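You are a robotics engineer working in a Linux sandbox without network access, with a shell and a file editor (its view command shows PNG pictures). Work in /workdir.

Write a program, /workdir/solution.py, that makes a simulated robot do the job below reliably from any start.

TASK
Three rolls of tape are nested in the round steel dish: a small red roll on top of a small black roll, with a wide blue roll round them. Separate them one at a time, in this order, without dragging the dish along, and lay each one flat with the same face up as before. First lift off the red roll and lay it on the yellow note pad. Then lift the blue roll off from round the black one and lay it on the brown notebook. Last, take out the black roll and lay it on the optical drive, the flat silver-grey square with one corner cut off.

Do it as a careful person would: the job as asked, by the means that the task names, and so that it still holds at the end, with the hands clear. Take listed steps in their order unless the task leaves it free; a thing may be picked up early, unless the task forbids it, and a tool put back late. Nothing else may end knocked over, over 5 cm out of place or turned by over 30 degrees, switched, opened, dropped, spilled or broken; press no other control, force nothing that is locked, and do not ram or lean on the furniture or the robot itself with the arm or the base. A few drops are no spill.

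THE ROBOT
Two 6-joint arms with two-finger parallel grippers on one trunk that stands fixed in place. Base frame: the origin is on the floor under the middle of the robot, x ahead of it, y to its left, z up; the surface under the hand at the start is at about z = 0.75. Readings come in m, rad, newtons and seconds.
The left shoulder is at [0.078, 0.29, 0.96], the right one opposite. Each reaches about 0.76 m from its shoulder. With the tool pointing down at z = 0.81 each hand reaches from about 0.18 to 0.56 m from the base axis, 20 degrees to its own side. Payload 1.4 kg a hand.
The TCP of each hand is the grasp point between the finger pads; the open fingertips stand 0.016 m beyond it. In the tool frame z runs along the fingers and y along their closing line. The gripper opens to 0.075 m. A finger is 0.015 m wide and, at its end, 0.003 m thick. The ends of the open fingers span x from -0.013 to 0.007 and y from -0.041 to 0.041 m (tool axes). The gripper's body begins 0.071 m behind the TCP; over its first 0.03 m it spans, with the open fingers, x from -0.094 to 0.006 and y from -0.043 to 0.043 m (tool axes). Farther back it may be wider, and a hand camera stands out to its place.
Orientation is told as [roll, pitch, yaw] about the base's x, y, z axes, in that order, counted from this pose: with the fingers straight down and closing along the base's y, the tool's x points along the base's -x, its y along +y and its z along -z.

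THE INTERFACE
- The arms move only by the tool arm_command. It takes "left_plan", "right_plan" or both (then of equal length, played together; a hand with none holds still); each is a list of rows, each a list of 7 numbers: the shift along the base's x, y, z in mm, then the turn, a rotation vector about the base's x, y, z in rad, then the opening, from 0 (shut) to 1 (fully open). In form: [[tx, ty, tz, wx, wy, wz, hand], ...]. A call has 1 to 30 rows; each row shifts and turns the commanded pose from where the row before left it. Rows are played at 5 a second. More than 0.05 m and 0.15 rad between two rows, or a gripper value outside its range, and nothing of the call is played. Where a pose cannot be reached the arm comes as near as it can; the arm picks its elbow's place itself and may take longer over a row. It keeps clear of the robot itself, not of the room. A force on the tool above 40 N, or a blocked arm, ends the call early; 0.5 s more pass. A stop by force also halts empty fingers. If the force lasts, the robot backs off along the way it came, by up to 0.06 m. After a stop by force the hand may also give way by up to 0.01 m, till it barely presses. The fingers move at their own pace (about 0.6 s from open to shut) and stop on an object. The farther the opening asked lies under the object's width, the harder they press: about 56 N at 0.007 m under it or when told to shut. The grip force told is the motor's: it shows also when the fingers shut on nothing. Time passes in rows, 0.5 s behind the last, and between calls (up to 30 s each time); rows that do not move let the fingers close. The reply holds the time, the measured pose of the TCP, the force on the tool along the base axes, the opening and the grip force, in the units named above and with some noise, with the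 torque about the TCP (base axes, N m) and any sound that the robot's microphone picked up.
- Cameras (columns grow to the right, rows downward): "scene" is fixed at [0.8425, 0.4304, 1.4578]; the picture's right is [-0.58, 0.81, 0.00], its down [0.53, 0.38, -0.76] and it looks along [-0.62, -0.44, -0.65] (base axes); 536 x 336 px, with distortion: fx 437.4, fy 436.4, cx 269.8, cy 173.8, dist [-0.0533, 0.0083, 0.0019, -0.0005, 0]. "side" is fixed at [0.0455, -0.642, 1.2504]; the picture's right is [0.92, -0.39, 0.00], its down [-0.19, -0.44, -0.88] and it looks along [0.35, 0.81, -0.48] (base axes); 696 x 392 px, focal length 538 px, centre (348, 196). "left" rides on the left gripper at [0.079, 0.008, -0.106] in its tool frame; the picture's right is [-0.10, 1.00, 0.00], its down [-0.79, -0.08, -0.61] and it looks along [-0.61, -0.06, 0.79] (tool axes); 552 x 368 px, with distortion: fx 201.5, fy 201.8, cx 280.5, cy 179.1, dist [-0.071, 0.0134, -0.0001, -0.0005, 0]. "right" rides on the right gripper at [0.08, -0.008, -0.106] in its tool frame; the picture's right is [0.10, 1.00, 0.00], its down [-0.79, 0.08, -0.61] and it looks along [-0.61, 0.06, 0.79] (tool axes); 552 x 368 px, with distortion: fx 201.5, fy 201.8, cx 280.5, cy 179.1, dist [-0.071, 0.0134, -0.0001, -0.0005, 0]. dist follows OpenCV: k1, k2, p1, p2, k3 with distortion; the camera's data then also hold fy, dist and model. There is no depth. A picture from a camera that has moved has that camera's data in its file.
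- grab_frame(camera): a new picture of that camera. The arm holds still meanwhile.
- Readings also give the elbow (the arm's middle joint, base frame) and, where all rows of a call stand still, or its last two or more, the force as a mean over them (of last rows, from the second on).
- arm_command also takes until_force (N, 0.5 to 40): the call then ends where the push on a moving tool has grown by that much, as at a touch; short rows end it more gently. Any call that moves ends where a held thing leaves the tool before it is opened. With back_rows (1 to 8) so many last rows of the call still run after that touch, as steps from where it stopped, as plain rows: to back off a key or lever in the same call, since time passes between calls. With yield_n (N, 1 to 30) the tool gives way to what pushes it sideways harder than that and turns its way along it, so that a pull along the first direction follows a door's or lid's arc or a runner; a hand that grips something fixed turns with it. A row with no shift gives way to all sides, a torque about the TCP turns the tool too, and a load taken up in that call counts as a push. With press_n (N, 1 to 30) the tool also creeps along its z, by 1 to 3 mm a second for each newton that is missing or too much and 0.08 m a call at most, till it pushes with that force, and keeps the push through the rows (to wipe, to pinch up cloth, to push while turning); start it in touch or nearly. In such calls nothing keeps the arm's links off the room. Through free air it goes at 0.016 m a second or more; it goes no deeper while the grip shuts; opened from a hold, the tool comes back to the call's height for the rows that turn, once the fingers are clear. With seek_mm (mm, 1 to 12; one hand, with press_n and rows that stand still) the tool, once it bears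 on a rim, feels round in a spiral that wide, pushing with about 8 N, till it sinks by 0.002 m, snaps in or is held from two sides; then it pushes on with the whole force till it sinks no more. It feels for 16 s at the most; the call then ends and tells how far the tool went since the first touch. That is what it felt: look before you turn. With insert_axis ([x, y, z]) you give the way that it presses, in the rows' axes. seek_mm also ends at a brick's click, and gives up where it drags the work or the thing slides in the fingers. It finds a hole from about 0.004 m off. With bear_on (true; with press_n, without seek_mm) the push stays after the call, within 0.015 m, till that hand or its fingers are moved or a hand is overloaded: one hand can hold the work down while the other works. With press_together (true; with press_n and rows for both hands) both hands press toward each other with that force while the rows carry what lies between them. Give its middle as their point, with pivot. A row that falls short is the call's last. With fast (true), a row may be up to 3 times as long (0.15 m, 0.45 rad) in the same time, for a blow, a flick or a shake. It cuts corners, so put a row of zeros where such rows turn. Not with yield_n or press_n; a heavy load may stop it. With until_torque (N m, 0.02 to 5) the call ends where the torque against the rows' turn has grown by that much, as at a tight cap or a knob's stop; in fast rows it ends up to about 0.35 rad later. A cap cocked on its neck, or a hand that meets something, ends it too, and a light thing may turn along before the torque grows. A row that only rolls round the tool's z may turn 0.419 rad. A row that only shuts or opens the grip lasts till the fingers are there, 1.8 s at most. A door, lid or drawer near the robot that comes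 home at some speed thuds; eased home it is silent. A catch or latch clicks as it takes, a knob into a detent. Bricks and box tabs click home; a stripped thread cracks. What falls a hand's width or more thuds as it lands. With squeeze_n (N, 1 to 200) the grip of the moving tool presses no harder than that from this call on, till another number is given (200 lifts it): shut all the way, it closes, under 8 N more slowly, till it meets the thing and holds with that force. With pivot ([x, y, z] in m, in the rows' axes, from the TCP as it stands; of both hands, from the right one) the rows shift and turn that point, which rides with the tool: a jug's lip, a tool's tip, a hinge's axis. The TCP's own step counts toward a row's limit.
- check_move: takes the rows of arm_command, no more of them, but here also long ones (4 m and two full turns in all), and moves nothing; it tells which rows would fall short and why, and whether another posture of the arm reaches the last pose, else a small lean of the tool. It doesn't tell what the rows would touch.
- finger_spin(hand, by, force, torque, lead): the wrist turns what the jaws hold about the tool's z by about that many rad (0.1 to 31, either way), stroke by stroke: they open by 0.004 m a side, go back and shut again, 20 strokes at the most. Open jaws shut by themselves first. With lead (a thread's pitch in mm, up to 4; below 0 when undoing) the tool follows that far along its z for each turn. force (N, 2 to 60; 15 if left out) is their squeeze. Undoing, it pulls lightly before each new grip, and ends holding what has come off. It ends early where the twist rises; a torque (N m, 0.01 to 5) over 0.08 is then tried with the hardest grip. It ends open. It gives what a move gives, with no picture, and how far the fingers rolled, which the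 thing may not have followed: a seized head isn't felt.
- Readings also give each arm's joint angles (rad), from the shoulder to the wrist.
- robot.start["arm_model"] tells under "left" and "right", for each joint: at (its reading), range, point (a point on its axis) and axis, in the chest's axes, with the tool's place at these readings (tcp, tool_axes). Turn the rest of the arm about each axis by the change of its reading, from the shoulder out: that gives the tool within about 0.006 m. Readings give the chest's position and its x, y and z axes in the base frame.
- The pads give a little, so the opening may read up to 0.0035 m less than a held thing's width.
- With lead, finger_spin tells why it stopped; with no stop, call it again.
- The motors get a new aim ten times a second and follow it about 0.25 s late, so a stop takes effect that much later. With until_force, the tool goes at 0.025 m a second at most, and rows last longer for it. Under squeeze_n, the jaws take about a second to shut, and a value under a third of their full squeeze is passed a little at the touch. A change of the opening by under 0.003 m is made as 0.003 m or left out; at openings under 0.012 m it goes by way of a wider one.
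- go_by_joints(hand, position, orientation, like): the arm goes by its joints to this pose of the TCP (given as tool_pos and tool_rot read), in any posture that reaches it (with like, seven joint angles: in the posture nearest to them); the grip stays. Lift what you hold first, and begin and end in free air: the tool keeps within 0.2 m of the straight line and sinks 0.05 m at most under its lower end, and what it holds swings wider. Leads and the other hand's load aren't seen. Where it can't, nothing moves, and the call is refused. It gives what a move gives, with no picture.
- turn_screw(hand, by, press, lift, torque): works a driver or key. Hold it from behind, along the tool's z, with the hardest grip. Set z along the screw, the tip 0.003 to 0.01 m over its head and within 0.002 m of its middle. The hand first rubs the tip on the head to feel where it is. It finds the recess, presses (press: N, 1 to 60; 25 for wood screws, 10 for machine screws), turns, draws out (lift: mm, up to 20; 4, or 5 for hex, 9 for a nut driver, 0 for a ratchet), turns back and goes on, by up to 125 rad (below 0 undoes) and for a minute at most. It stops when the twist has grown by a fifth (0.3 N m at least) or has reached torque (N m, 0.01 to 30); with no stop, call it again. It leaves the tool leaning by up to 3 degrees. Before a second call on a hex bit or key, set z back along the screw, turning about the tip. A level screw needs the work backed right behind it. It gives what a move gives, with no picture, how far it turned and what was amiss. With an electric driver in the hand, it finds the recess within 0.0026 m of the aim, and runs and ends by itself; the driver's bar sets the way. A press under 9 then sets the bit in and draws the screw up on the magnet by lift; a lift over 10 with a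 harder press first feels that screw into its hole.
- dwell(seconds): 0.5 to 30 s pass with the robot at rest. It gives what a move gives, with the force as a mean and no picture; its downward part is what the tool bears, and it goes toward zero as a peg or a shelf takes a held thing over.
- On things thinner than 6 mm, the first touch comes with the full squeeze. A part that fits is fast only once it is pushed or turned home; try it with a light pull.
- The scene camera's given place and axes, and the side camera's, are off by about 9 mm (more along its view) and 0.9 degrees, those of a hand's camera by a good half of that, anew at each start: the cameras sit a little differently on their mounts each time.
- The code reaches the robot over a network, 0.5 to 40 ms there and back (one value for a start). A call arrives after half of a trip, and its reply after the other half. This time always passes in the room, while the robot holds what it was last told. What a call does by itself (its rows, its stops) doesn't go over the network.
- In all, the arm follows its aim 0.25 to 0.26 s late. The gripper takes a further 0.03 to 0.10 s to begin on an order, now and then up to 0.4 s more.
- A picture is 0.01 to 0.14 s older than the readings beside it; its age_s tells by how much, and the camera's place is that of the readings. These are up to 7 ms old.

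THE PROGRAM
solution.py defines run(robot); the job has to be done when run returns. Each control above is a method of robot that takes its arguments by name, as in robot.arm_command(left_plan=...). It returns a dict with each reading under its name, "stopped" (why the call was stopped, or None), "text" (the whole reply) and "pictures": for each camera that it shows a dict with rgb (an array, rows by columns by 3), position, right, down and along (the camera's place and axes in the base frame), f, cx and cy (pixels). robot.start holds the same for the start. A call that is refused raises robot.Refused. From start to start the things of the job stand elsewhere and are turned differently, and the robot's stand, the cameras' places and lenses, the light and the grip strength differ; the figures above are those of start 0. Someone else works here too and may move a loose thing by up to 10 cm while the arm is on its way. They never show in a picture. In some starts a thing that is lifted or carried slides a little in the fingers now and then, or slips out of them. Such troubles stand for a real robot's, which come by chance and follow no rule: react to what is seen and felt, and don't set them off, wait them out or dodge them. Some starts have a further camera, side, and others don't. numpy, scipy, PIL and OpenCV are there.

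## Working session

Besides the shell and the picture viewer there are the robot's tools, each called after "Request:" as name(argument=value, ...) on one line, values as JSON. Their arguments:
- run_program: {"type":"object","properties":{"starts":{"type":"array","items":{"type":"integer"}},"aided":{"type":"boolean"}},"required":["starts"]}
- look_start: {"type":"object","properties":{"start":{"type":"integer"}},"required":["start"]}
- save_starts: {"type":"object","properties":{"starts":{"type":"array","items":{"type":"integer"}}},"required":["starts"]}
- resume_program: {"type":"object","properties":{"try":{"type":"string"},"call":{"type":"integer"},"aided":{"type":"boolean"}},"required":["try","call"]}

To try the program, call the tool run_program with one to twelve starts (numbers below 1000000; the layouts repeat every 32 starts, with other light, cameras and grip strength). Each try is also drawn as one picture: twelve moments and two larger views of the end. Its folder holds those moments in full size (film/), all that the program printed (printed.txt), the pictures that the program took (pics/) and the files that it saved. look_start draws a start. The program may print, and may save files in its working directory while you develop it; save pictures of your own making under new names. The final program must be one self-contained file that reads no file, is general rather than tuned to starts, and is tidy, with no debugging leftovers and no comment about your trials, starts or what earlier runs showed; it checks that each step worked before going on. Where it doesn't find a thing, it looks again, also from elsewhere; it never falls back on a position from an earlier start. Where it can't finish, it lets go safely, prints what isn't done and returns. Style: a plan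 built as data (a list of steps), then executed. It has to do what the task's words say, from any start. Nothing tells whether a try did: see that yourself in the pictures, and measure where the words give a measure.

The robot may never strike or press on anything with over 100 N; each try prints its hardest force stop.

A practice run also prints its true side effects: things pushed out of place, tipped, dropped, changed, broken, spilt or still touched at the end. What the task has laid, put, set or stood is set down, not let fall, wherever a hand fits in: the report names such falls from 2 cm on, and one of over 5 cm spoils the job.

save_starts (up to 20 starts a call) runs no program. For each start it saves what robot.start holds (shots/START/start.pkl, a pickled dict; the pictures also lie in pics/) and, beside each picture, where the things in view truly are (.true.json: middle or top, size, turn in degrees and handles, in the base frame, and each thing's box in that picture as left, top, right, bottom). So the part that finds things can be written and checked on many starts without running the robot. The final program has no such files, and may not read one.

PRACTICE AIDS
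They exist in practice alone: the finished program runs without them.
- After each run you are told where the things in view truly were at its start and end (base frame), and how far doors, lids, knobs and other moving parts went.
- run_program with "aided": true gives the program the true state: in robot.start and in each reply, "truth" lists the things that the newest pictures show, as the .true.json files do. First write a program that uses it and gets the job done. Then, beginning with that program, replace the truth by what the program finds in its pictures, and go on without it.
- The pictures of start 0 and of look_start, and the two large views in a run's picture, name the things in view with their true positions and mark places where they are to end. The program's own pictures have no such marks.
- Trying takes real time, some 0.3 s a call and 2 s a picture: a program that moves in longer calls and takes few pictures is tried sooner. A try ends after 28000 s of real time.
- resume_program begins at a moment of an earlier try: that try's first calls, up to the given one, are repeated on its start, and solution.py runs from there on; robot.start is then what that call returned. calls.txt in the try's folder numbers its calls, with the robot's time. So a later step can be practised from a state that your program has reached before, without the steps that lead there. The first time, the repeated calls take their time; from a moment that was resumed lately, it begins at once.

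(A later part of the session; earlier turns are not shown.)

```bash
cd /workdir && head -60 runs/045_start592012/notes.txt; cat runs/045_start592012/printed.txt; sed -n 95,125p runs/045_start592012/calls.txt | cut -c1-260
```

```text
5 calib left 0.9568 [-3.6  -0.5   6.78 -1.33  0.03 -0.64]
10 calib right 0.9565 [  7.92  -4.75 -12.99  -0.46   6.59   0.96]
11   see red roll [1.   0.85 0.9 ]
11   see blue roll [1.   0.76 0.83]
11   see brown notebook [1.   0.95 0.87]
11   see yellow note pad [1.   0.74 1.  ]
11   see optical drive [1.   0.83 0.99]
13   see red roll [1.   0.94 0.84]
13     at [0.51, -0.09, 0.802] tilt 0 err [-0.8  0.1  0.5] r lift -0.2 skew [-0.43 -0.  ] sd [2.9 0.5 0.5] elbow 1.50
13   see blue roll [0.65 0.9  0.98]
13     at [0.511, -0.089, 0.789] tilt 0 err [0.1 1.  0.5] r lift 0.5 skew [-0.43 -0.09] sd [1.7 0.3 0.3] elbow 1.50
13   see steel dish [0.76 0.74 0.62]
13     at [0.51, -0.09, 0.792] tilt 0 err [-0.7 -0.2 -0. ] r lift 0.8 skew [-0.51  0.03] sd [2.1 0.4 0.5] elbow 1.50
13   see yellow note pad [1.   0.99 1.  ]
13     at [0.484, -0.317, 0.76] tilt 0 err [ 0.6  1.2 -0. ] r lift 0.4 skew [-0.52 -0.19] sd [0.9 0.5 0.5] elbow 1.50
15   see red roll [1.   0.95 0.93]
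15     at [0.509, -0.088, 0.802] tilt 0 err [-2.3  2.2  0.5] r lift -2.6 skew [-0.33 -0.19] sd [0.9 0.8 0.8] elbow 0.95
15   see blue roll [0.74 0.96 0.99]
15     at [0.51, -0.088, 0.789] tilt 0 err [-1.4  2.4  0.5] r lift -1.6 skew [-0.42 -0.31] sd [0.6 0.4 0.4] elbow 0.95
15   see steel dish [1.   0.91 0.55]
15     at [0.509, -0.088, 0.792] tilt 0 err [-2.2  1.9 -0. ] r lift -2.6 skew [-0.56 -0.27] sd [0.8 0.5 0.5] elbow 0.95
15   see brown notebook [0.92 0.94 0.91]
15     at [0.678, -0.089, 0.758] tilt 0 err [-3.3  0.9  1. ] r lift -2.2 skew [-0.5  -0.32] sd [1.4 0.5 0.4] elbow 0.95
15 on red roll [-13.81 228.05  42.  ]
15 grip red roll right side 0 lean 15 swing 0 depth 0.012 cost 3.741
18   see red roll [1.   0.96 0.9 ]
18     at [0.509, -0.087, 0.802] tilt 0 err [-2.2  2.8  0.5] r lift -2.5 skew [-0.43 -0.4 ] sd [0.6 0.4 0.4] elbow 1.08
23   see red roll [1.   0.96 0.87]
23     at [0.51, -0.09, 0.802] tilt 0 err [-1.1  0.5  0.5] r lift -2.7 skew [-0.39 -0.35] sd [0.5 0.4 0.4] elbow 1.12
23 miss [0.9  2.88 1.98]
25   see red roll [1.   0.95 0.88]
25     at [0.51, -0.09, 0.802] tilt 0 err [-0.9  0.   0.5] r lift -2.7 skew [-0.4  -0.32] sd [0.4 0.3 0.3] elbow 1.11
25 miss [ 0.91  1.62 -0.26]
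26 down [-0.63 -1.11 -1.6 ]
31   see red roll [0.99 0.96 0.84]
31     at [0.509, -0.088, 0.802] tilt 0 err [-1.8  1.9  0.5] r lift -2.7 skew [-0.38 -0.31] sd [0.4 0.3 0.3] elbow 1.16
31 down [ 2.64 -0.19  0.16]
33 shut 0.0608
34   see red roll [0.88 0.97 0.83]
34 held [-6.16  0.2   4.02] [14.39  0.03] 0.0608
37   see red roll [0.88 0.8  0.9 ]
37 held [-5.41  0.23  4.03] [12.13 -0.1 ] 0.0601
37   see black roll [1.   0.98 0.93]
37     at [0.511, -0.092, 0.783] tilt 0 err [ 0.1 -2.2  0.5] r lift -2.3 skew [-0.33 -0.13] sd [1.5 0.4 0.5] elbow 1.31
37   see blue roll [1.   0.96 0.98]
37     at [0.512, -0.091, 0.789] tilt 0 err [ 1.1 -0.6  0.5] r lift -0.9 skew [-0.33 -0.13] sd [0.8 0.2 0.2] elbow 1.31
37   see steel dish [0.85 0.83 0.59]
37     at [0.511, -0.092, 0.792] tilt 0 err [ 0.4 -1.9 -0. ] r lift -1.2 skew [-0.59 -0.06] sd [1.2 0.3 0.4] elbow 1.31
37   see brown notebook [0.24 0.97 0.84]
37     at [0.68, -0.093, 0.758] tilt 0 err [-0.5 -3.   1. ] r lift -1.0 skew [-0.36 -0.18] sd [1.8 0.4 0.5] elbow 1.31
37   see yellow note pad [1.   0.94 0.98]
37     at [0.483, -0.319, 0.76] tilt 0 err [-0.4 -1.1 -0. ] r lift -0.1 skew [-0.44  0.28] sd [0.9 0.4 0.5] elbow 1.31
37 seat [ 0.  0. 19.] 0
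39   see red roll [0.88 0.87 0.92]
39 held [-5.19  0.28  3.8 ] [12.43 -0.1 ] 0.0601
39   see yellow note pad [0.61 0.99 0.96]
39     at [0.483, -0.319, 0.76] tilt 0 err [-0.4 -0.8 -0. ] r lift -0.5 skew [-0.48  0.24] sd [0.8 0.6 0.7] elbow 1.57
41   see red roll [0.88 0.82 0.92]
41 held [-5.34  0.27  3.97] [12.29  0.01] 0.0601
41   see yellow note pad [0.57 0.99 0.92]
Setback in 'lay the blue roll on the brown notebook': the right arm stopped: stopped in row 8 (right hand): the held thing left the tool; the commanded pose is now the measured one
95 139.4 s grab_frame
96 140.8 s arm_command
97 141.8 s dwell
98 141.8 s grab_frame
99 144.8 s arm_command
100 158.0 s dwell
101 158.0 s grab_frame
102 159.6 s arm_command
103 159.6 s grab_frame
104 161.7 s arm_command
105 162.7 s dwell
106 166.8 s arm_command
107 166.9 s grab_frame
108 171.8 s arm_command
109 171.8 s grab_frame
110 180.0 s arm_command
111 181.8 s arm_command
112 181.8 s grab_frame
113 183.6 s arm_command
114 184.9 s arm_command
115 186.0 s arm_command
116 187.1 s arm_command
117 187.2 s grab_frame
118 188.3 s arm_command
119 189.4 s arm_command
120 190.8 s arm_command
121 191.9 s arm_command
122 191.9 s grab_frame
123 193.1 s arm_command
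124 194.4 s arm_command
125 195.5 s arm_command
```

```bash
cd /workdir && cat src/a_base.py src/c_view.py src/d_things.py
```

```text
"""Take three nested tape rolls out of their dish and lay each one on its own support."""

from copy import deepcopy
from dataclasses import dataclass, replace
from functools import cached_property, lru_cache
from itertools import product

import cv2
import numpy as np
from scipy import ndimage
from scipy.spatial.transform import Rotation

TABLE = 0.75
UP = np.array([0.0, 0.0, 1.0])
FINGERS_DOWN = np.diag([-1.0, 1.0, -1.0])
FULL_OPENING = 0.075


class Setback(Exception):
    """Something did not go as planned; the job goes on from what the cameras show."""


# ---------------------------------------------------------------- geometry

def pose(position=(0, 0, 0), rotation=np.eye(3)):
    result = np.eye(4)
    result[:3, :3], result[:3, 3] = rotation, position
    return result


def inverse(frame):
    return pose(-frame[:3, :3].T @ frame[:3, 3], frame[:3, :3].T)


def carry(frame, points):
    return np.asarray(points) @ frame[:3, :3].T + frame[:3, 3]


def carry_each(frames, points):
    return np.einsum("nij,pj->npi", frames[:, :3, :3], points) + frames[:, None, :3, 3]


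def turn(vector):
    return cv2.Rodrigues(np.asarray(vector, float))[0]


def turn_vector(rotation):
    return Rotation.from_matrix(rotation).as_rotvec()


def turn_onto(a, b):
    """The smallest rotation that takes the direction a to the direction b."""
    axis = np.cross(a, b)
    size = np.linalg.norm(axis)
    return turn(axis / size * np.arctan2(size, a @ b)) if size > 1e-9 else np.eye(3)


def nudged(frame, step):
    """The frame shifted by step[:3] and turned about its own origin by step[3:]."""
    return pose(frame[:3, 3] + step[:3], turn(step[3:]) @ frame[:3, :3])


def shifted(frames, shift):
    return pose(shift) @ frames


def lying(centre, heading=0.0, normal=UP):
    return pose(centre, turn_onto(UP, normal) @ turn(UP * heading))


def difference(frame, origin):
    return np.r_[frame[:3, 3] - origin[:3, 3], turn_vector(frame[:3, :3] @ origin[:3, :3].T)]


def apart(frame, other):
    return np.linalg.norm(frame[:2, 3] - other[:2, 3])


def unit(vectors):
    return vectors / (np.linalg.norm(vectors, axis=-1, keepdims=True) + 1e-12)


def round_directions(count):
    angles = np.arange(count) * 2 * np.pi / count
    return np.c_[np.cos(angles), np.sin(angles), np.zeros(count)]


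def spread_of(sideways, upward, tilt_degrees, heading_degrees):
    """The covariance of a pose with these standard deviations."""
    return np.diag(np.r_[sideways, sideways, upward, np.radians([tilt_degrees, tilt_degrees, heading_degrees])] ** 2)


# ---------------------------------------------------------------- pictures

def without_cast(rgb):
    """The picture with its nearly grey pixels made grey on the whole."""
    pixels = rgb[::4, ::4].reshape(-1, 3)
    pixels, cast = pixels[(pixels.min(1) > 15) & (pixels.max(1) < 245)], np.ones(3, np.float32)
    for least_ratio in (0.75, 0.85, 0.9, 0.9):
        balanced = pixels / cast
        total = pixels[balanced.min(1) > least_ratio * balanced.max(1)].sum(0) + 1000
        cast = total / total.mean()
    return np.minimum(rgb / cast, 255 / cast.max())


def brightened(rgb):
    """A dim picture with its light parts brought up to those of a well-lit one."""
    return rgb * float(np.clip(200 / (np.percentile(rgb[::4, ::4].max(-1), 97) + 1), 1, 2))


class View:
    """A picture, the pose of its camera, and which pixels show what lies on the table."""

    def __init__(self, picture):
        self.rgb = cv2.GaussianBlur(brightened(without_cast(np.asarray(picture["rgb"], np.float32))), (0, 0), 0.6)
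        u, _, v = np.linalg.svd(np.c_[picture["right"], picture["down"], picture["along"]])
        self.pose = pose(picture["position"], u @ v)
        self.focal = np.array([picture["f"], picture.get("fy", picture["f"])])
        self.centre = np.array([picture["cx"], picture["cy"]])
        self.distortion = np.r_[picture.get("dist", []), np.zeros(5)][:5]
        self.free = np.zeros(self.rgb.shape[:2], np.float32)
        self.free[2:-2, 2:-2] = 1

    def project(self, points):
        local = (np.asarray(points) - self.pose[:3, 3]) @ self.pose[:3, :3]
        depth = np.maximum(local[..., 2], 0.45 * np.hypot(local[..., 0], local[..., 1]) + 1e-6)
        x, y = local[..., 0] / depth, local[..., 1] / depth
        k1, k2, p1, p2, k3 = self.distortion
        r = x * x + y * y
        gain = 1 + r * (k1 + r * (k2 + r * k3))
        bent = [x * gain + 2 * p1 * x * y + p2 * (r + 2 * x * x), y * gain + 2 * p2 * x * y + p1 * (r + 2 * y * y)]
        return np.stack(bent, -1) * self.focal + self.centre

    def cover(self, points):
        """Mark the convex body with these corners as being in the way."""
        hull = cv2.convexHull(np.round(self.project(points)).astype(np.int32))
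        cv2.fillConvexPoly(self.free, hull, 0)
        cv2.polylines(self.free, [hull], True, 0, 6)


def sample(image, pixels):
    grid = np.asarray(pixels, np.float32)
    values = cv2.remap(image, grid if grid.ndim == 3 else grid[None], None, cv2.INTER_LINEAR)
    return values if grid.ndim == 3 else values[0]


@dataclass
class Outline:
    """Points on the edges of a thing; each colour mix falls where its edge is crossed outward."""
    points: np.ndarray
    along: np.ndarray
    outward: np.ndarray
    mix: np.ndarray

    @staticmethod
    def join(parts):
        columns = zip(*[np.broadcast_arrays(*part) for part in parts])
        return Outline(*[np.vstack(column).astype(float) for column in columns])


@dataclass
class Match:
    """A fitted pose, the share of its outline in view, and the share of that with an edge under it."""
    pose: np.ndarray
    covariance: np.ndarray
    seen: float
    agreement: float
    colours: float = 0.0

    @property
    def worth(self):
        return self.agreement * max(self.colours, 0.3) * np.sqrt(self.seen)


def find_edges(view, outline, frame, reach):
    """Search across each outline point for its edge: pixels, normals, weights, and which are in view."""
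    pixels = view.project(carry(frame, outline.points))
    along = unit(view.project(carry(frame, outline.points + 1e-4 * outline.along)) - pixels)
    outward = view.project(carry(frame, outline.points + 1e-4 * outline.outward)) - pixels
    normals = along[:, ::-1] * [1, -1]
    normals *= np.sign((normals * outward).sum(1))[:, None]
    steps = np.arange(-reach - 1.5, reach + 1.51, 0.5)
    track = pixels[:, None] + normals[:, None] * steps[:, None]
    profile = np.einsum("nsc,nc->ns", sample(view.rgb, track), outline.mix)
    fall = -2 * ndimage.gaussian_filter1d(profile, 1.0, axis=1, order=1, mode="nearest")
    left, middle, right = fall[:, 2:-4], fall[:, 3:-3], fall[:, 4:-2]
    peaks = (middle >= left) & (middle > right) & (middle > 0) & (sample(view.free, track)[:, 3:-3] > 0.99)
    worth = np.sqrt(np.abs(middle)) * np.exp(-0.5 * (steps[3:-3] / reach) ** 2) * peaks
    best = (np.arange(len(pixels)), worth.argmax(1))
    bend = np.minimum(left[best] - 2 * middle[best] + right[best], -1e-6)
    offsets = steps[3:-3][best[1]] + 0.25 * np.clip((left[best] - right[best]) / bend, -2, 2)
    in_view = sample(view.free, pixels) > 0.99
    weights = np.clip((middle[best] - 2.0) / 5.0, 0, 1) * peaks[best] * in_view
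    return pixels + normals * offsets[:, None], normals, weights, in_view


def fit_outline(sights, guess, prior, covariance, reaches, clues):
    """Move a thing's pose until its outline lies on the edges in the pictures.

    sights holds pairs of a view and an outline. covariance tells how far the pose may lie from prior
    (three shifts, three turns), and clues how many independent measurements the outline is worth.
    """
    frame, firmness = guess, np.linalg.inv(covariance)
    for reach in reaches:
        found = [(view, outline.points) + find_edges(view, outline, frame, reach) for view, outline in sights]
        weights, in_view = (np.concatenate([entry[i] for entry in found]) for i in (4, 5))

        def gaps(trial):
            return np.concatenate([((view.project(carry(trial, points)) - edges) * normals).sum(1)
                                   for view, points, edges, normals, _, _ in found])

        gap = gaps(frame)
        slope = np.array([(gaps(nudged(frame, 1e-5 * axis)) - gap) / 1e-5 for axis in np.eye(6)]).T
        offset, step = difference(frame, prior), np.zeros(6)
        for tolerance in reach * np.array([1.0, 0.5, 0.3, 0.25, 0.25]):
            trust = weights / (1 + ((gap + slope @ step) / tolerance) ** 2) ** 2 * clues / len(gap) / (0.3 * reach) ** 2
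            covariance = np.linalg.inv((slope.T * trust) @ slope + firmness)
            step = -covariance @ ((slope.T * trust) @ gap + firmness @ offset)
        frame = nudged(frame, step)
    agreeing = weights * np.exp(-0.5 * (gaps(frame) / 0.7) ** 2)
    return Match(frame, covariance, in_view.mean(), agreeing.sum() / max(in_view.sum(), 1))


# ---------------------------------------------------------------- the things and how they look

def ramp(values, low, high):
    return np.clip((values - low) / (high - low), 0, 1)


@dataclass(frozen=True)
class Colour:
    """A soft box in hue (degrees), saturation and brightness; each bound is a (no, yes) pair."""
    hue: float
    hue_spread: tuple
    saturation: tuple
    brightness: tuple

    def votes(self, rgb):
        """From +1 for a pixel of this colour to -1 for any other."""
        hue, saturation, brightness = np.moveaxis(cv2.cvtColor(rgb / 255, cv2.COLOR_RGB2HSV), -1, 0)
        away = np.abs((hue - self.hue + 180) % 360 - 180)
        share = ramp(away, *self.hue_spread) * ramp(saturation, *self.saturation) * ramp(brightness, *self.brightness)
        return np.float32(2 * share - 1)


ANY_HUE = (400, 200)
RED_TAPE = Colour(0, (24, 14), (0.2, 0.38), (0.1, 0.2))
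BLUE_TAPE = Colour(223, (18, 10), (0.22, 0.38), (0.28, 0.42))
BLACK_TAPE = Colour(0, ANY_HUE, (0.6, 0.4), (0.55, 0.35))
CARDBOARD = Colour(38, (35, 22), (0.08, 0.18), (0.08, 0.18))
WARM = Colour(20, (53, 40), (0.08, 0.18), (0.08, 0.18))
STEEL = Colour(0, ANY_HUE, (0.27, 0.17), (0.06, 0.14))
YELLOW = Colour(56, (16, 10), (0.08, 0.15), (0.2, 0.35))
BROWN = Colour(46, (22, 16), (0.2, 0.3), (0.18, 0.32))
SKY_BLUE = Colour(195, (22, 16), (0.18, 0.34), (0.25, 0.4))
SILVER = Colour(0, ANY_HUE, (0.24, 0.15), (0.3, 0.44))


@dataclass(frozen=True)
class RoundThing:
    """A round thing; its frame lies in the middle of its upper face, z along its axis.

    Seen from above it shows bands (colour, inner and outer radius in mm, weight; a negative weight
    where the colour must not be) and rims (radius in mm, the colour mix that falls there).
    """
    name: str
    radius: float
    height: float
    bands: tuple
    rims: tuple

    headings = (0.0,)

    def patches(self, x, y):
        r = 1000 * np.hypot(x, y)
        return [(colour, (r > inner) & (r < outer), weight) for colour, inner, outer, weight in self.bands]

    @cached_property
    def outline(self):
        out = round_directions(72)
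        return Outline.join([(out * radius / 1000, np.cross(UP, out), out, mix) for radius, mix in self.rims])

    def outline_from(self, camera):
        return self.outline

    @cached_property
    def corners(self):
        rim = self.radius * round_directions(24)
        return np.vstack([rim, rim - self.height * UP])


@dataclass(frozen=True)
class Roll(RoundThing):
    hole: float

    clues = 40

    def distance(self, points):
        r, z = np.hypot(points[..., 0], points[..., 1]), points[..., 2]
        return np.max([self.hole - r, r - self.radius, z, -self.height - z], 0)


@dataclass(frozen=True)
class Dish(RoundThing):
    depth: float
    floor_radius: float

    clues = 5

    def distance(self, points):
        r, z = np.hypot(points[..., 0], points[..., 1]), points[..., 2]
        wall = 0.92 * (self.floor_radius - r) + 0.39 * (z + self.depth)
        return np.max([r - self.radius, z, np.minimum(z + self.depth, wall)], 0)


@dataclass(frozen=True)
class Support:
    """A flat thing that takes a roll; its frame lies in the middle of its top.

    Each face has a colour, the colour mix that falls at its edge, corners in mm, and the weights
    for its colour within and round it.
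    """
    name: str
    height: float
    faces: tuple
    headings: tuple
    coloured_sides: bool = False

    clues = 16

    @cached_property
    def radius(self):
        return np.linalg.norm(self.outline.points, axis=1).max()

    @property
    def leeway(self):
        """How far from the middle a roll may lie."""
        return 0.3 * self.radius

    def patches(self, x, y):
        parts = []
        for colour, _, corners, (within, around) in self.faces:
            depth = np.reshape([cv2.pointPolygonTest(np.float32(corners), spot, True)
                                for spot in zip(1000 * x.ravel(), 1000 * y.ravel())], x.shape)
            parts += [(colour, depth > 1, within), (colour, (depth < -3) & (depth > -16), around)]
        return parts

    @cached_property
    def outline(self):
        parts = []
        for _, mix, corners, _ in self.faces:
            corners = np.c_[corners, np.zeros(len(corners))] / 1000
            for a, b in zip(corners, np.roll(corners, -1, 0)):
                count = int(np.linalg.norm(b - a) / 0.004)
                points = a + (np.arange(count)[:, None] + 0.5) / count * (b - a)
                parts.append((points, unit(b - a), np.cross(unit(b - a), UP), mix))
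        return Outline.join(parts)

    def outline_from(self, camera):
        """Where the sides have the colour of the top, the edges that face the camera show at the foot."""
        points, outward = self.outline.points, self.outline.outward
        low = self.coloured_sides & (((camera - points) * outward).sum(1) > 0)
        return replace(self.outline, points=points - np.outer(low, self.height * UP))

    def distance(self, points):
        low, high = self.outline.points.min(0), self.outline.points.max(0)
        return np.maximum(np.maximum(low - points, points - high)[..., :2].max(-1), points[..., 2])


def box(left, bottom, right, top):
    return (left, bottom), (right, bottom), (right, top), (left, top)


INTO_CORE = (-0.5, -0.5, 0)
RED = Roll("red roll", 0.031, 0.019,
           ((RED_TAPE, 21, 31, 0.55), (RED_TAPE, 3, 15, -0.25), (RED_TAPE, 34, 43, -0.2)),
           ((17, INTO_CORE), (20.2, (0, 1, 0)), (31, (1, -0.6, 0))), hole=0.017)
BLUE = Roll("blue roll", 0.056, 0.025,
            ((BLUE_TAPE, 42, 56, 0.55), (BLUE_TAPE, 24, 36, -0.25), (BLUE_TAPE, 59, 68, -0.2)),
            ((38, INTO_CORE), (41, (0.7, 0, -0.5)), (56, (-0.6, 0, 1))), hole=0.038)
BLACK = Roll("black roll", 0.031, 0.019,
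             ((CARDBOARD, 17, 20.2, 0.45), (WARM, 21.2, 31, -0.25), (BLACK_TAPE, 21.2, 31, 0.3)),
             ((17, INTO_CORE), (20.2, (0.6, 0.4, 0))), hole=0.017)
DISH = Dish("steel dish", 0.075, 0.042, ((STEEL, 72, 76, 0.6), (STEEL, 79, 88, -0.4)),
            ((74.5, (0.9, 0.4, -0.4)),), depth=0.028, floor_radius=0.057)
PAD = Support("yellow note pad", 0.010,
              ((YELLOW, (0.5, 0.5, -0.2), box(-38, -38, 38, 38), (0.6, -0.4)),), tuple(range(0, 90, 10)),
              coloured_sides=True)
NOTEBOOK = Support("brown notebook", 0.008,
                   ((BROWN, (0.9, 0.4, -0.9), box(-50, -56, 50, 75), (0.35, -0.1)),
                    (SKY_BLUE, (-0.5, 0.2, 0.8), box(-50, -75, 50, -56), (0.4, -0.15))), tuple(range(0, 360, 10)))
DRIVE = Support("optical drive", 0.013,
                ((SILVER, (0, 0.2, 0.8), ((-64, -62), (64, -62), (64, 65), (-38.5, 65), (-38.5, 50), (-64, 29)),
                  (0.6, -0.4)),), tuple(range(0, 360, 10)))

DISH_FLOOR = TABLE + DISH.height - DISH.depth
FIRST_LEVELS = {RED: DISH_FLOOR + BLACK.height + RED.height, BLUE: DISH_FLOOR + BLUE.height,
                BLACK: DISH_FLOOR + BLACK.height,
                **{thing: TABLE + thing.height for thing in (DISH, PAD, NOTEBOOK, DRIVE)}}
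WORK_AREA = np.array([[0.2, -0.7], [0.82, 0.7]])


# ---------------------------------------------------------------- finding things

def cell_for(thing):
    return 0.0015 if thing.radius < 0.04 else 0.003


@lru_cache(maxsize=None)
def stencils(thing):
    """The grid of points round a thing's middle and, for each heading, how much each colour counts there."""
    half = int((thing.radius + 0.018) / cell_for(thing))
    x, y = np.meshgrid(*[np.arange(-half, half + 1) * cell_for(thing)] * 2)
    weights = {}
    for colour, area, weight in thing.patches(x, y):
        weights[colour] = weights.get(colour, 0) + np.float32(weight * area / area.sum())
    turns = [cv2.getRotationMatrix2D((half, half), -heading, 1) for heading in thing.headings]
    return np.stack([x, y, 0 * x], -1), [
        {colour: cv2.warpAffine(stencil, matrix, stencil.shape) for colour, stencil in weights.items()}
        for matrix in turns]


def colour_votes(view, points, colours):
    """For a grid of points: how free the view of each is, and each colour's votes there."""
    pixels = view.project(points)
    rgb, free = sample(view.rgb, pixels), sample(view.free, pixels)
    return free, {colour: colour.votes(rgb) * free for colour in colours}


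def flat_guesses(view, thing, level, area):
    """The flat poses at this level, within the area, whose colours are most like the thing's."""
    margin, turned = thing.radius + 0.018, stencils(thing)[1]
    x, y = np.meshgrid(*[np.arange(low - margin, high + margin, cell_for(thing)) for low, high in area.T])
    votes = colour_votes(view, np.stack([x, y, np.full_like(x, level)], -1), turned[0])[1]
    scores = np.array([sum(cv2.filter2D(votes[colour], -1, stencil, borderType=cv2.BORDER_CONSTANT)
                           for colour, stencil in weights.items()) for weights in turned])
    scores[:, (x < area[0, 0]) | (x > area[1, 0]) | (y < area[0, 1]) | (y > area[1, 1])] = -1
    headings = np.array(thing.headings)
    for _ in range(5):
        index, row, column = np.unravel_index(scores.argmax(), scores.shape)
        if scores[index, row, column] < 0.1:
            return
        yield lying([x[row, column], y[row, column], level], np.radians(headings[index]))
        alike = np.abs((headings - headings[index] + 180) % 360 - 180) < 35
        scores[alike[:, None, None] & (np.hypot(x - x[row, column], y - y[row, column]) < 0.3 * thing.radius)] = -1


def tilted_guesses(view, roll, area):
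    """The poses of any tilt and height, within the area, whose colours are most like the roll's."""
    axes = [np.linspace(low, high, 80) for low, high in area.T] + [TABLE + np.array([0.02, 0.035, 0.05, 0.065])]
    centres = np.stack(np.meshgrid(*axes), -1).reshape(-1, 3)
    pixels = view.project(centres)
    slopes = np.float32(np.stack([(view.project(centres + 1e-3 * axis) - pixels) / 1e-3 for axis in np.eye(3)], 1))
    votes = {colour: colour.votes(view.rgb) * view.free for colour, *_ in roll.bands}
    normals = np.vstack([np.sin(tilt) * round_directions(1 + int(17 * np.sin(tilt))) + np.cos(tilt) * UP
                         for tilt in np.radians([0, 20, 40, 60, 80])])
    scores = np.zeros((len(normals), len(centres)))
    for score, normal in zip(scores, normals):
        for colour, inner, outer, weight in roll.bands:
            ring = np.float32(round_directions(16) @ turn_onto(UP, normal).T * (inner + outer) / 2000)
            score += weight * sample(votes[colour], np.float32(pixels)[:, None] + ring @ slopes).mean(1)
        score[(view.pose[:3, 3] - centres) @ normal < 0] = -1
    for _ in range(24):
        index, place = np.unravel_index(scores.argmax(), scores.shape)
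        yield lying(centres[place], 0, normals[index])
        near = np.linalg.norm(pixels - pixels[place], axis=1) < roll.radius * np.abs(slopes[place]).max() / 2
        scores[np.outer(normals @ normals[index] > 0.9, near)] = -1


def match_from(view, thing, guess, covariance, prior=None):
    """Fit the thing's outline from a guess, then judge from -1 to 1 how well the colours agree."""
    pixels_per_metre = view.focal[0] / np.linalg.norm(guess[:3, 3] - view.pose[:3, 3])
    reaches = np.geomspace(np.clip(0.007 * pixels_per_metre, 3, 14), 1.5, 6)
    outline = thing.outline_from(carry(inverse(guess), view.pose[:3, 3]))
    match = fit_outline([(view, outline)], guess, guess if prior is None else prior, covariance, reaches, thing.clues)
    points, (weights, *_) = stencils(thing)
    free, votes = colour_votes(view, carry(match.pose, points), weights)
    match.colours = (sum((votes[colour] * stencil).sum() for colour, stencil in weights.items())
                     / max(sum((free * np.abs(stencil)).sum() for stencil in weights.values()), 0.1))
    return match


def convincing(matches, seen=0.5, agreement=0.5, colours=0.3):
    return [match for match in matches if match.seen > seen and match.agreement > agreement and match.colours > colours]


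def best_of(matches):
    return max(matches, key=lambda match: match.worth, default=None)


def around(place, distance=0.14):
    return np.array([place[:2] - distance, place[:2] + distance])


def distinct(matches):
    """The matches of a roll, the best first, without those that repeat a better one."""
    kept = []
    for match in sorted(matches, key=lambda match: -match.worth):
        if all(apart(match.pose, other.pose) > 0.01 or match.pose[:3, 2] @ other.pose[:3, 2] < 0.99 for other in kept):
            kept.append(match)
    return kept
```

```bash
cd /workdir && cat src/e_hand.py src/f_world.py
```

```text
# ---------------------------------------------------------------- arms and hands

# A finger in the tool frame: how thick it is along z, and where its far edge runs (mm).
FINGER_FRONT = 6.0
FINGER_THICKNESS = ((-70, -50, -10.5, 14), (23.5, 23.0, 7.1, 2.85))
FINGER_FAR_EDGE = ((-70, -35, -15, 0, 8, 14), (-90, -49.6, -32.4, -19.7, -11.0, -2.4))
FINGER_RECESS = ((-35, 14), (2.3, -0.16))
FINGER_APEX = (5.0, 1.5, 16.0)
MOUNT_DOUBT = spread_of(0.006, 0.006, 0.4, 0.4)
FIRST_DOUBT = np.diag([0.007, 0.04, 0.04]) ** 2
DOUBT_PER_LOOK, DOUBT_PER_METRE = np.array([0.0005, 0.003, 0.003]), np.array([0.012, 0.07, 0.07])
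DRIFT_PER_LOOK, DRIFT_PER_METRE, HEADING_DOUBT_DEGREES = 0.003, 0.04, 3
ELBOW, LEAST_BEND = 2, 0.72
JOINT_LAG = np.array([0.003, 0.008, 0.007, 0.005, 0.0035, 0.004])


def finger_edges(width, side, z):
    """Points at these heights on a finger's outer front edge, inner front edge and far edge (m)."""
    z = np.asarray(z, float)
    front = np.full_like(z, FINGER_FRONT)
    edges = [(front, np.interp(z, *FINGER_THICKNESS)), (front, 0 * z),
             (np.interp(z, *FINGER_FAR_EDGE), np.interp(z, *FINGER_RECESS))]
    return np.array([np.c_[x, side * (500 * width + y), z] for x, y in edges]) / 1000


def finger_outline(width):
    brighter, parts = np.full(3, -1 / 3), []
    for side in (-1, 1):
        outer = finger_edges(width, side, np.linspace(14, -48, 32))[0]
        far = finger_edges(width, side, np.linspace(14, -32, 20))[2]
        apex = np.tile(np.add(FINGER_APEX, [0, 500 * width, 0]) * [1, side, 1] / 1000, (4, 1))
        parts += [(outer, unit(np.gradient(outer, axis=0)), (0, side, 0), brighter),
                  (far, unit(np.gradient(far, axis=0)), (0, -side, 0), brighter),
                  (apex, (0, 1, 0), UP, brighter)]
    return Outline.join(parts)


def tool_pose(position, heading, lean):
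    """The tool facing this heading, its fingers leaning that far forward from straight down."""
    return pose(position, turn(UP * heading) @ turn([0, -lean, 0]) @ FINGERS_DOWN)


class Linkage:
    """The joints of one arm: which poses they reach, with the elbow kept bent, and how they move the tool."""

    def __init__(self, model, chest):
        self.moving = np.flatnonzero(np.linalg.norm(model["axis"], axis=1) > 0.5)
        self.at, self.range = np.array(model["at"])[self.moving], np.array(model["range"])[self.moving]
        self.range[ELBOW, 0] = LEAST_BEND
        self.points = carry(chest, model["point"])[self.moving]
        self.axes = unit(np.array(model["axis"])[self.moving] @ chest[:3, :3].T)
        self.tool = chest @ pose(model["tcp"], np.transpose(model["tool_axes"]))
        self.foot = self.points[0] * [1, 1, 0]

    def outward(self, points):
        return unit(points * [1, 1, 0] - self.foot)

    def bearing(self, point):
        return np.arctan2(point[1] - self.foot[1], point[0] - self.foot[0])

    def forward(self, angles):
        """Tool positions, rotations and Jacobians for rows of joint angles."""
        rotation, shift = np.tile(np.eye(3), (len(angles), 1, 1)), np.zeros((len(angles), 3))
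        hinges = []
        for axis, point, change in zip(self.axes, self.points, (angles - self.at).T):
            hinges.append((rotation @ axis, rotation @ point + shift))
            rotation = rotation @ Rotation.from_rotvec(np.outer(change, axis)).as_matrix()
            shift = hinges[-1][1] - rotation @ point
        position = rotation @ self.tool[:3, 3] + shift
        jacobian = np.stack([np.c_[np.cross(axis, position - point), axis] for axis, point in hinges], -1)
        return position, rotation @ self.tool[:3, :3], jacobian

    def reaches(self, positions, rotations):
        """Which of these poses the arm reaches with its joints clear of their ends."""
        weights = np.repeat([1.0, 0.2], 3)
        angles = np.tile(self.at, (len(positions), 1))
        for _ in range(25):
            position, rotation, jacobian = self.forward(angles)
            miss = weights * np.c_[positions - position, turn_vector(rotations @ rotation.transpose(0, 2, 1))]
            scaled = weights[:, None] * jacobian
            transposed = scaled.transpose(0, 2, 1)
            step = np.linalg.solve(transposed @ scaled + 1e-4 * np.eye(6), transposed @ miss[..., None])[..., 0]
            step /= np.maximum(1, np.abs(step).max(1, keepdims=True) / 0.35)
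            angles = np.clip(angles + step, self.range[:, 0] + 0.06, self.range[:, 1] - 0.06)
        return np.linalg.norm(miss, axis=1) < 0.0005


class Hand:
    """One arm with its gripper and camera.

    The tool truly lies some millimetres and degrees from its readings. The pictures correct that:
    lift is added to the read height, skew turns the read orientation, and doubt holds the variances
    that are left in the height and the two tilts.
    """

    def __init__(self, robot, name):
        start = robot.start
        self.robot, self.name = robot, name
        chest = pose(start["chest position"], np.transpose(start["chest axes"]))
        self.linkage = Linkage(start["arm_model"][name], chest)
        self.take_readings(start)
        self.aim, self.opening = self.read, FULL_OPENING
        self.lift, self.skew, self.doubt = 0.0, np.eye(3), FIRST_DOUBT
        self.aligned_at = self.read
        self.picture = start["pictures"][name]
        self.given_mount = self.mount = inverse(self.read) @ View(self.picture).pose
        self.mount_agreement = 0.0

    def take_readings(self, reply):
        rotation = Rotation.from_euler("xyz", reply[f"{self.name}_tool_rot"]).as_matrix()
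        self.read = pose(reply[f"{self.name}_tool_pos"], rotation @ FINGERS_DOWN)
        self.angles = np.array(reply[f"{self.name}_joint angles"])[self.linkage.moving]
        self.width = reply[f"{self.name}_width"]

    @property
    def tool(self):
        return pose(self.read[:3, 3] + self.lift * UP, self.skew @ self.read[:3, :3])

    def as_read(self, goal):
        return pose(goal[:3, 3] - self.lift * UP, self.skew.T @ goal[:3, :3])

    def reaches(self, goals, spare=0.006):
        """Which of these tool poses are in reach, with some way to spare."""
        positions = goals[:, :3, 3] + spare * self.linkage.outward(goals[:, :3, 3])
        return self.linkage.reaches(positions, self.skew.T @ goals[:, :3, :3])

    def drawn_in(self, goal):
        """The goal, drawn toward the arm's foot as far as it takes to reach it."""
        goals = np.tile(goal, (40, 1, 1))
        goals[:, :3, 3] -= np.outer(np.arange(40) * 0.004, self.linkage.outward(goal[:3, 3]))
        return goals[self.reaches(goals, spare=0.003).argmax()]

    def play(self, aims):
        """Send the arm through these commanded poses and let it come to rest."""
        aims = aims + aims[-1:] * 2
        for first in range(0, len(aims), 30):
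            chunk, grip = aims[first:first + 30], self.opening / FULL_OPENING
            steps = [difference(aim, last) for aim, last in zip(chunk, [self.aim] + chunk)]
            rows = [[*(step[:3] * 1000).tolist(), *step[3:].tolist(), float(grip)] for step in steps]
            try:
                reply = self.robot.arm_command(**{f"{self.name}_plan": rows})
            except self.robot.Refused as refusal:
                raise Setback(f"a move of the {self.name} arm was refused: {refusal}") from refusal
            self.take_readings(reply)
            cut_short = reply["stopped"] or "out of reach" in reply["text"]
            self.aim = self.read if cut_short else chunk[-1]
            if reply["stopped"]:
                raise Setback(f"the {self.name} arm stopped: {reply['stopped']}")
            if cut_short:
                return

    def sweep(self, aim, pace):
        """Go to a commanded pose along an arc about the arm's foot, starting and ending gently."""
        def coordinates(frame):
            radius = np.linalg.norm(frame[:2, 3] - self.linkage.foot[:2])
            angles = Rotation.from_matrix(frame[:3, :3] @ FINGERS_DOWN).as_euler("xyz")
            return np.r_[radius, self.linkage.bearing(frame[:3, 3]), frame[2, 3], angles]

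        start = coordinates(self.aim)
        change = coordinates(aim) - start
        length = np.linalg.norm(change[:3] * [1, start[0] + max(change[0], 0), 1])
        count = int(np.ceil(1.3 * max(length / pace, np.abs(change[3:]).sum() / 0.13, 1e-6)))
        time = np.arange(1, count + 1) / count
        progress = 0.4 * time + 0.6 * time ** 2 * (3 - 2 * time)
        aims = [pose(self.linkage.foot + [radius * np.cos(bearing), radius * np.sin(bearing), z],
                     Rotation.from_euler("xyz", angles).as_matrix() @ FINGERS_DOWN)
                for radius, bearing, z, *angles in start + np.outer(progress, change)]
        self.play(aims)

    def move(self, goal, pace):
        """Go to a true tool pose; on a short way, lead each joint that has to move by the lag of its friction."""
        target = self.as_read(goal)
        if np.linalg.norm(difference(target, self.read)[:3]) < 0.09:
            jacobian = self.linkage.forward(self.angles[None])[2][0]
            to_joints = np.linalg.solve(jacobian.T @ jacobian + 1e-5 * np.eye(6), jacobian.T)
            needed = to_joints @ difference(target, self.read)
            lag = np.clip(to_joints @ difference(self.aim, self.read), -3 * JOINT_LAG, 3 * JOINT_LAG)
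            lead = np.sign(needed) * np.maximum(JOINT_LAG, lag * np.sign(needed))
            target = nudged(target, jacobian @ np.where(np.abs(needed) > 0.001, lead, lag))
        self.sweep(target, pace)

    def settle(self, goal, tolerance, pace):
        """Go to a true tool pose and correct until the readings are within the tolerance."""
        for _ in range(4):
            self.move(goal, pace)
            miss = np.linalg.norm(goal[:3, 3] - self.tool[:3, 3])
            if miss < tolerance:
                return
            if miss > 0.03:
                raise Setback(f"the {self.name} arm falls short of its goal")

    def rise_to(self, level, pace):
        if level > self.tool[2, 3] + 0.002:
            self.move(self.drawn_in(shifted(self.tool, (level - self.tool[2, 3]) * UP)), pace)

    def set_opening(self, opening):
        self.opening = opening
        self.play([self.aim])

    def pause(self):
        self.take_readings(self.robot.dwell(seconds=0.5))

    def take_picture(self):
        self.picture = self.robot.grab_frame(camera=self.name)["pictures"][self.name]
        return View(self.picture)

    def last_view(self):
        """The last picture, placed where the camera is now, with the hand's own parts marked."""
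        view = View(self.picture)
        view.pose = self.tool @ self.mount
        for side, part in product((-1, 1), ((16, 14, 0, -10), (-10, -50, -70))):
            view.cover(carry(self.tool, finger_edges(self.width, side, part).reshape(-1, 3)))
        view.cover(carry(self.tool, list(product((-0.094, 0.008), (-0.062, 0.062), (-0.064, -0.11)))))
        return view

    def look(self):
        self.read = self.take_picture().pose @ inverse(self.given_mount)
        return self.last_view()

    def leverage(self, frame):
        """How a thing seems to move when the tool is shifted and turned about the TCP."""
        matrix = np.eye(6)
        matrix[:3, 3:] = np.cross(np.eye(3), frame[:3, 3] - self.tool[:3, 3]).T
        return matrix

    def uncertainty(self):
        """The covariance of the tool's pose, grown with the way since it was last aligned."""
        change = difference(self.read, self.aligned_at)
        way = min(np.linalg.norm(change[:3]) + 0.1 * np.linalg.norm(change[3:]), 0.3)
        covariance = spread_of(DRIFT_PER_LOOK + way * DRIFT_PER_METRE, 0, 0, HEADING_DOUBT_DEGREES)
        covariance[2:5, 2:5] = self.doubt + np.diag((DOUBT_PER_LOOK + way * DOUBT_PER_METRE) ** 2)
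        return covariance

    def expect(self, frame, sideways, heading_degrees):
        """How far from this pose a flat thing may seem to lie that is itself unsure by so much."""
        leverage = self.leverage(frame)
        return leverage @ self.uncertainty() @ leverage.T + spread_of(sideways, 0, 0, heading_degrees)

    def correction(self, frame, level):
        """The further lift and skew with which a thing seen at this pose lies flat at the level."""
        skew = turn_onto(frame[:3, 2], UP)
        return level - self.tool[2, 3] - skew[2] @ (frame[:3, 3] - self.tool[:3, 3]), skew

    def may_lie_flat(self, frame, level):
        lift, skew = self.correction(frame, level)
        bounds = 3 * np.sqrt(np.diag(self.uncertainty())[2:5]) + [0.003, 0.03, 0.03]
        return np.all(np.abs([lift, *turn_vector(skew)[:2]]) < bounds)

    def align(self, match, level):
        """Correct the tool's pose by a thing that lies flat at this level, and return the thing's true pose."""
        back = np.linalg.inv(self.leverage(match.pose))
        self.doubt, self.aligned_at = (back @ match.covariance @ back.T)[2:5, 2:5], self.read
        seen = inverse(self.tool) @ match.pose
        lift, skew = self.correction(match.pose, level)
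        self.lift, self.skew = self.lift + lift, skew @ self.skew
        return self.tool @ seen

    def calibrate(self):
        """Find where the camera truly sits, from the outline of the fingers; tell if it fits well."""
        sights = []
        for opening in (0.045, FULL_OPENING):
            self.set_opening(opening)
            view = self.take_picture()
            view.pose = self.given_mount = inverse(self.read) @ view.pose
            sights.append((view, finger_outline(self.width)))
        guesses = [pose(self.given_mount[:3, :3] @ [right, down, 0])
                   for down, right in product(np.linspace(-0.012, 0.012, 5), np.linspace(-0.009, 0.009, 4))]
        best = max((fit_outline(sights, guess, pose(), MOUNT_DOUBT, (9, 7, 5, 3, 2, 1.5), 120) for guess in guesses),
                   key=lambda match: match.agreement)
        if best.agreement > self.mount_agreement:
            self.mount, self.mount_agreement = inverse(best.pose) @ self.given_mount, best.agreement
        note("calib", self.name, best.agreement, difference(self.mount, self.given_mount) * 1000)
        return best.agreement > 0.8


# ---------------------------------------------------------------- where things lie

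SUPPORTS = (NOTEBOOK, PAD, DRIVE)
TOP_DOWN = (RED, BLACK, BLUE, DISH, *SUPPORTS)
ANY_WAY = spread_of(0.015, 0.015, 15, 1)
NEARLY_KNOWN = spread_of(0.01, 0.01, 6, 5)
ARM_ERROR = 0.05
DOUBT_PER_THING = np.diag([0.0015, 0.008, 0.008]) ** 2


class World:
    """Where each thing was last seen.

    A loose roll may lie at any height and tilt; for each, the matches of its last picture are kept,
    because one picture leaves it open which way it tilts.
    """

    def __init__(self):
        self.poses, self.loose = {}, {}

    def centre(self, thing):
        return self.poses[thing][:3, 3]

    def level(self, thing):
        return self.centre(thing)[2] if thing in self.poses else FIRST_LEVELS[thing]

    def lies_on(self, roll, support):
        seat = inverse(self.poses[support]) @ self.poses[roll]
        flat = seat[2, 2] > np.cos(np.radians(6)) and abs(seat[2, 3] - roll.height) < 0.005
        return flat and np.hypot(*seat[:2, 3]) < support.leeway

    def clearance(self, points, but=()):
        """How far each row of points keeps from the things."""
        return np.min([thing.distance(carry(inverse(frame), points)).min(-1)
                       for thing, frame in self.poses.items() if thing not in but], 0)

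    def guesses(self, view, thing, level, area):
        """Flat poses with the thing's colours; no support lies on another, however alike strong light makes them."""
        taken = [frame for other, frame in self.poses.items() if other is not thing and {thing, other} <= set(SUPPORTS)]
        return [guess for guess in flat_guesses(view, thing, level, area)
                if all(apart(guess, frame) > 0.06 for frame in taken)]

    def scan(self, view, thing):
        """Search the whole table in the picture of a fixed camera; tell if the thing was found."""
        level = TABLE + thing.height if thing in self.loose else self.level(thing)
        covariance = ANY_WAY if thing in self.loose else spread_of(0.02, 0.001, 0.1, 15)
        match = best_of(convincing([match_from(view, thing, guess, covariance)
                                    for guess in self.guesses(view, thing, level, WORK_AREA)], agreement=0.4))
        show(view, thing, match)
        if match:
            self.poses[thing] = pose(np.r_[match.pose[:2, 3], level], match.pose[:3, :3])
        return match is not None

    def hides(self, other, thing, camera):
        """Whether a round thing may be in the way of a thing's face; a roll shows within and before wider ones."""
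        if other is thing or not isinstance(other, RoundThing) or self.level(other) < self.level(thing) + 0.002:
            return False
        if not isinstance(thing, Roll) or other.radius <= thing.radius:
            return True
        away = (self.poses.get(thing, self.poses[other])[:3, 3] - self.centre(other))[:2]
        return np.linalg.norm(away) > other.radius and away @ (camera - self.centre(thing))[:2] < 0

    def past_others(self, view, thing):
        """The view with those parts of other round things marked that rise above this thing's face."""
        view = deepcopy(view)
        for other, frame in self.poses.items():
            if self.hides(other, thing, view.pose[:3, 3]):
                view.cover(np.maximum(carry(frame, other.corners), [-np.inf, -np.inf, self.level(thing)]))
        return view

    def shows_nearby(self, view, thing):
        if thing not in self.poses or apart(self.poses[thing], view.pose) > 0.33:
            return False
        pixels = view.project(carry(self.poses[thing], thing.outline.points))
        return sample(self.past_others(view, thing).free, pixels).mean() > 0.25

    def near_match(self, hand, view, thing, seen, colours=0.3):
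        """A flat thing about where it was."""
        known = self.poses[thing]
        covariance = hand.expect(known, 0, 3)
        guesses = [known] + [shifted(known, shift) for shift in 0.011 * round_directions(6)]
        matches = [match_from(view, thing, guess, covariance, known) for guess in guesses]
        return best_of(match for match in convincing(matches, seen, 0.5, colours)
                       if hand.may_lie_flat(match.pose, known[2, 3]))

    def far_match(self, hand, view, thing, area):
        """A flat thing anywhere in the area, if most of it shows at its likeliest place."""
        level = self.level(thing)
        matches = convincing([match_from(view, thing, guess, hand.expect(guess, 0.02, 15))
                              for guess in self.guesses(view, thing, level, area)], 0.2, 0.55)
        best = best_of(match for match in matches if hand.may_lie_flat(match.pose, level))
        return best if best and best.seen > 0.45 else None

    def sight_flat(self, hand, thing, match, settled=frozenset()):
        """Align the hand by a flat thing and note its pose. A small shift of the first thing in a picture is
        the arm's error and holds for all; any other takes along what lies in, on or under the thing."""
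        if match is None:
            return False
        frame, known = hand.align(match, self.level(thing)), self.poses.get(thing)
        for other in self.poses.keys() - settled if known is not None else ():
            if not settled and apart(frame, known) < ARM_ERROR or apart(self.poses[other], known) < 0.03:
                self.poses[other] = shifted(self.poses[other], (frame - known)[:3, 3])
        self.poses[thing] = frame
        report(hand, thing, frame)
        return True

    def sight_loose(self, view, roll, area):
        """Note a loose roll's likeliest pose; tell if this picture and the one before agree on it."""
        def fits(picture, guesses):
            covariance = NEARLY_KNOWN if area is None else ANY_WAY
            return convincing([match_from(picture, roll, guess, covariance) for guess in guesses], seen=0.35)

        def seen_before(match):
            return any(apart(match.pose, old) < 0.02 and match.pose[:3, 2] @ old[:3, 2] > 0.985 for old in earlier)

        earlier = [match.pose for match in self.loose[roll]]
        confirmed = list(filter(seen_before, fits(self.past_others(view, roll), earlier)))
        if confirmed or area is not None:
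            self.loose[roll] = distinct(confirmed or fits(view, tilted_guesses(view, roll, area)))
        if self.loose[roll]:
            self.poses[roll] = self.loose[roll][0].pose
        show(view, roll, best_of(self.loose[roll]))
        note("    loose", len(earlier), len(confirmed), [(np.round(m.worth, 2).item(), np.round(m.pose[:3, 2], 2).tolist()) for m in self.loose[roll]])
        note("    at", self.poses.get(roll, np.eye(4))[:3, 3].round(3).tolist())
        return bool(confirmed)

    def track(self, hand, view, thing):
        """See a thing again from close by, where little of it may show and a roll's face may shine."""
        if thing in self.loose:
            return self.sight_loose(view, thing, None)
        colours = -1 if isinstance(thing, Roll) else 0.3
        match = self.near_match(hand, self.past_others(view, thing), thing, 0.1, colours)
        show(view, thing, match)
        return self.sight_flat(hand, thing, match)

    def search(self, hand, view, sought, place):
        """Look for the sought thing round this place, and for the others that are in view; return those found."""
        found = set()
        for thing in TOP_DOWN:
            view.pose = hand.tool @ hand.mount
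            if thing is not sought and not self.shows_nearby(view, thing):
                continue
            hand.doubt = hand.doubt + DOUBT_PER_THING
            area = around(place if thing is sought else self.centre(thing))
            if thing in self.loose:
                seen = thing is sought and self.sight_loose(view, thing, area)
            else:
                clear = self.past_others(view, thing)
                near = self.near_match(hand, clear, thing, 0.2) if thing in self.poses else None
                widely = thing is sought or isinstance(thing, RoundThing)
                far = self.far_match(hand, clear, thing, area) if widely else None
                moved = far and (not near or far.worth > 1.15 * near.worth)
                show(clear, thing, far if moved else near)
                seen = self.sight_flat(hand, thing, far if moved else near, found)
            if seen:
                found.add(thing)
        return found
```

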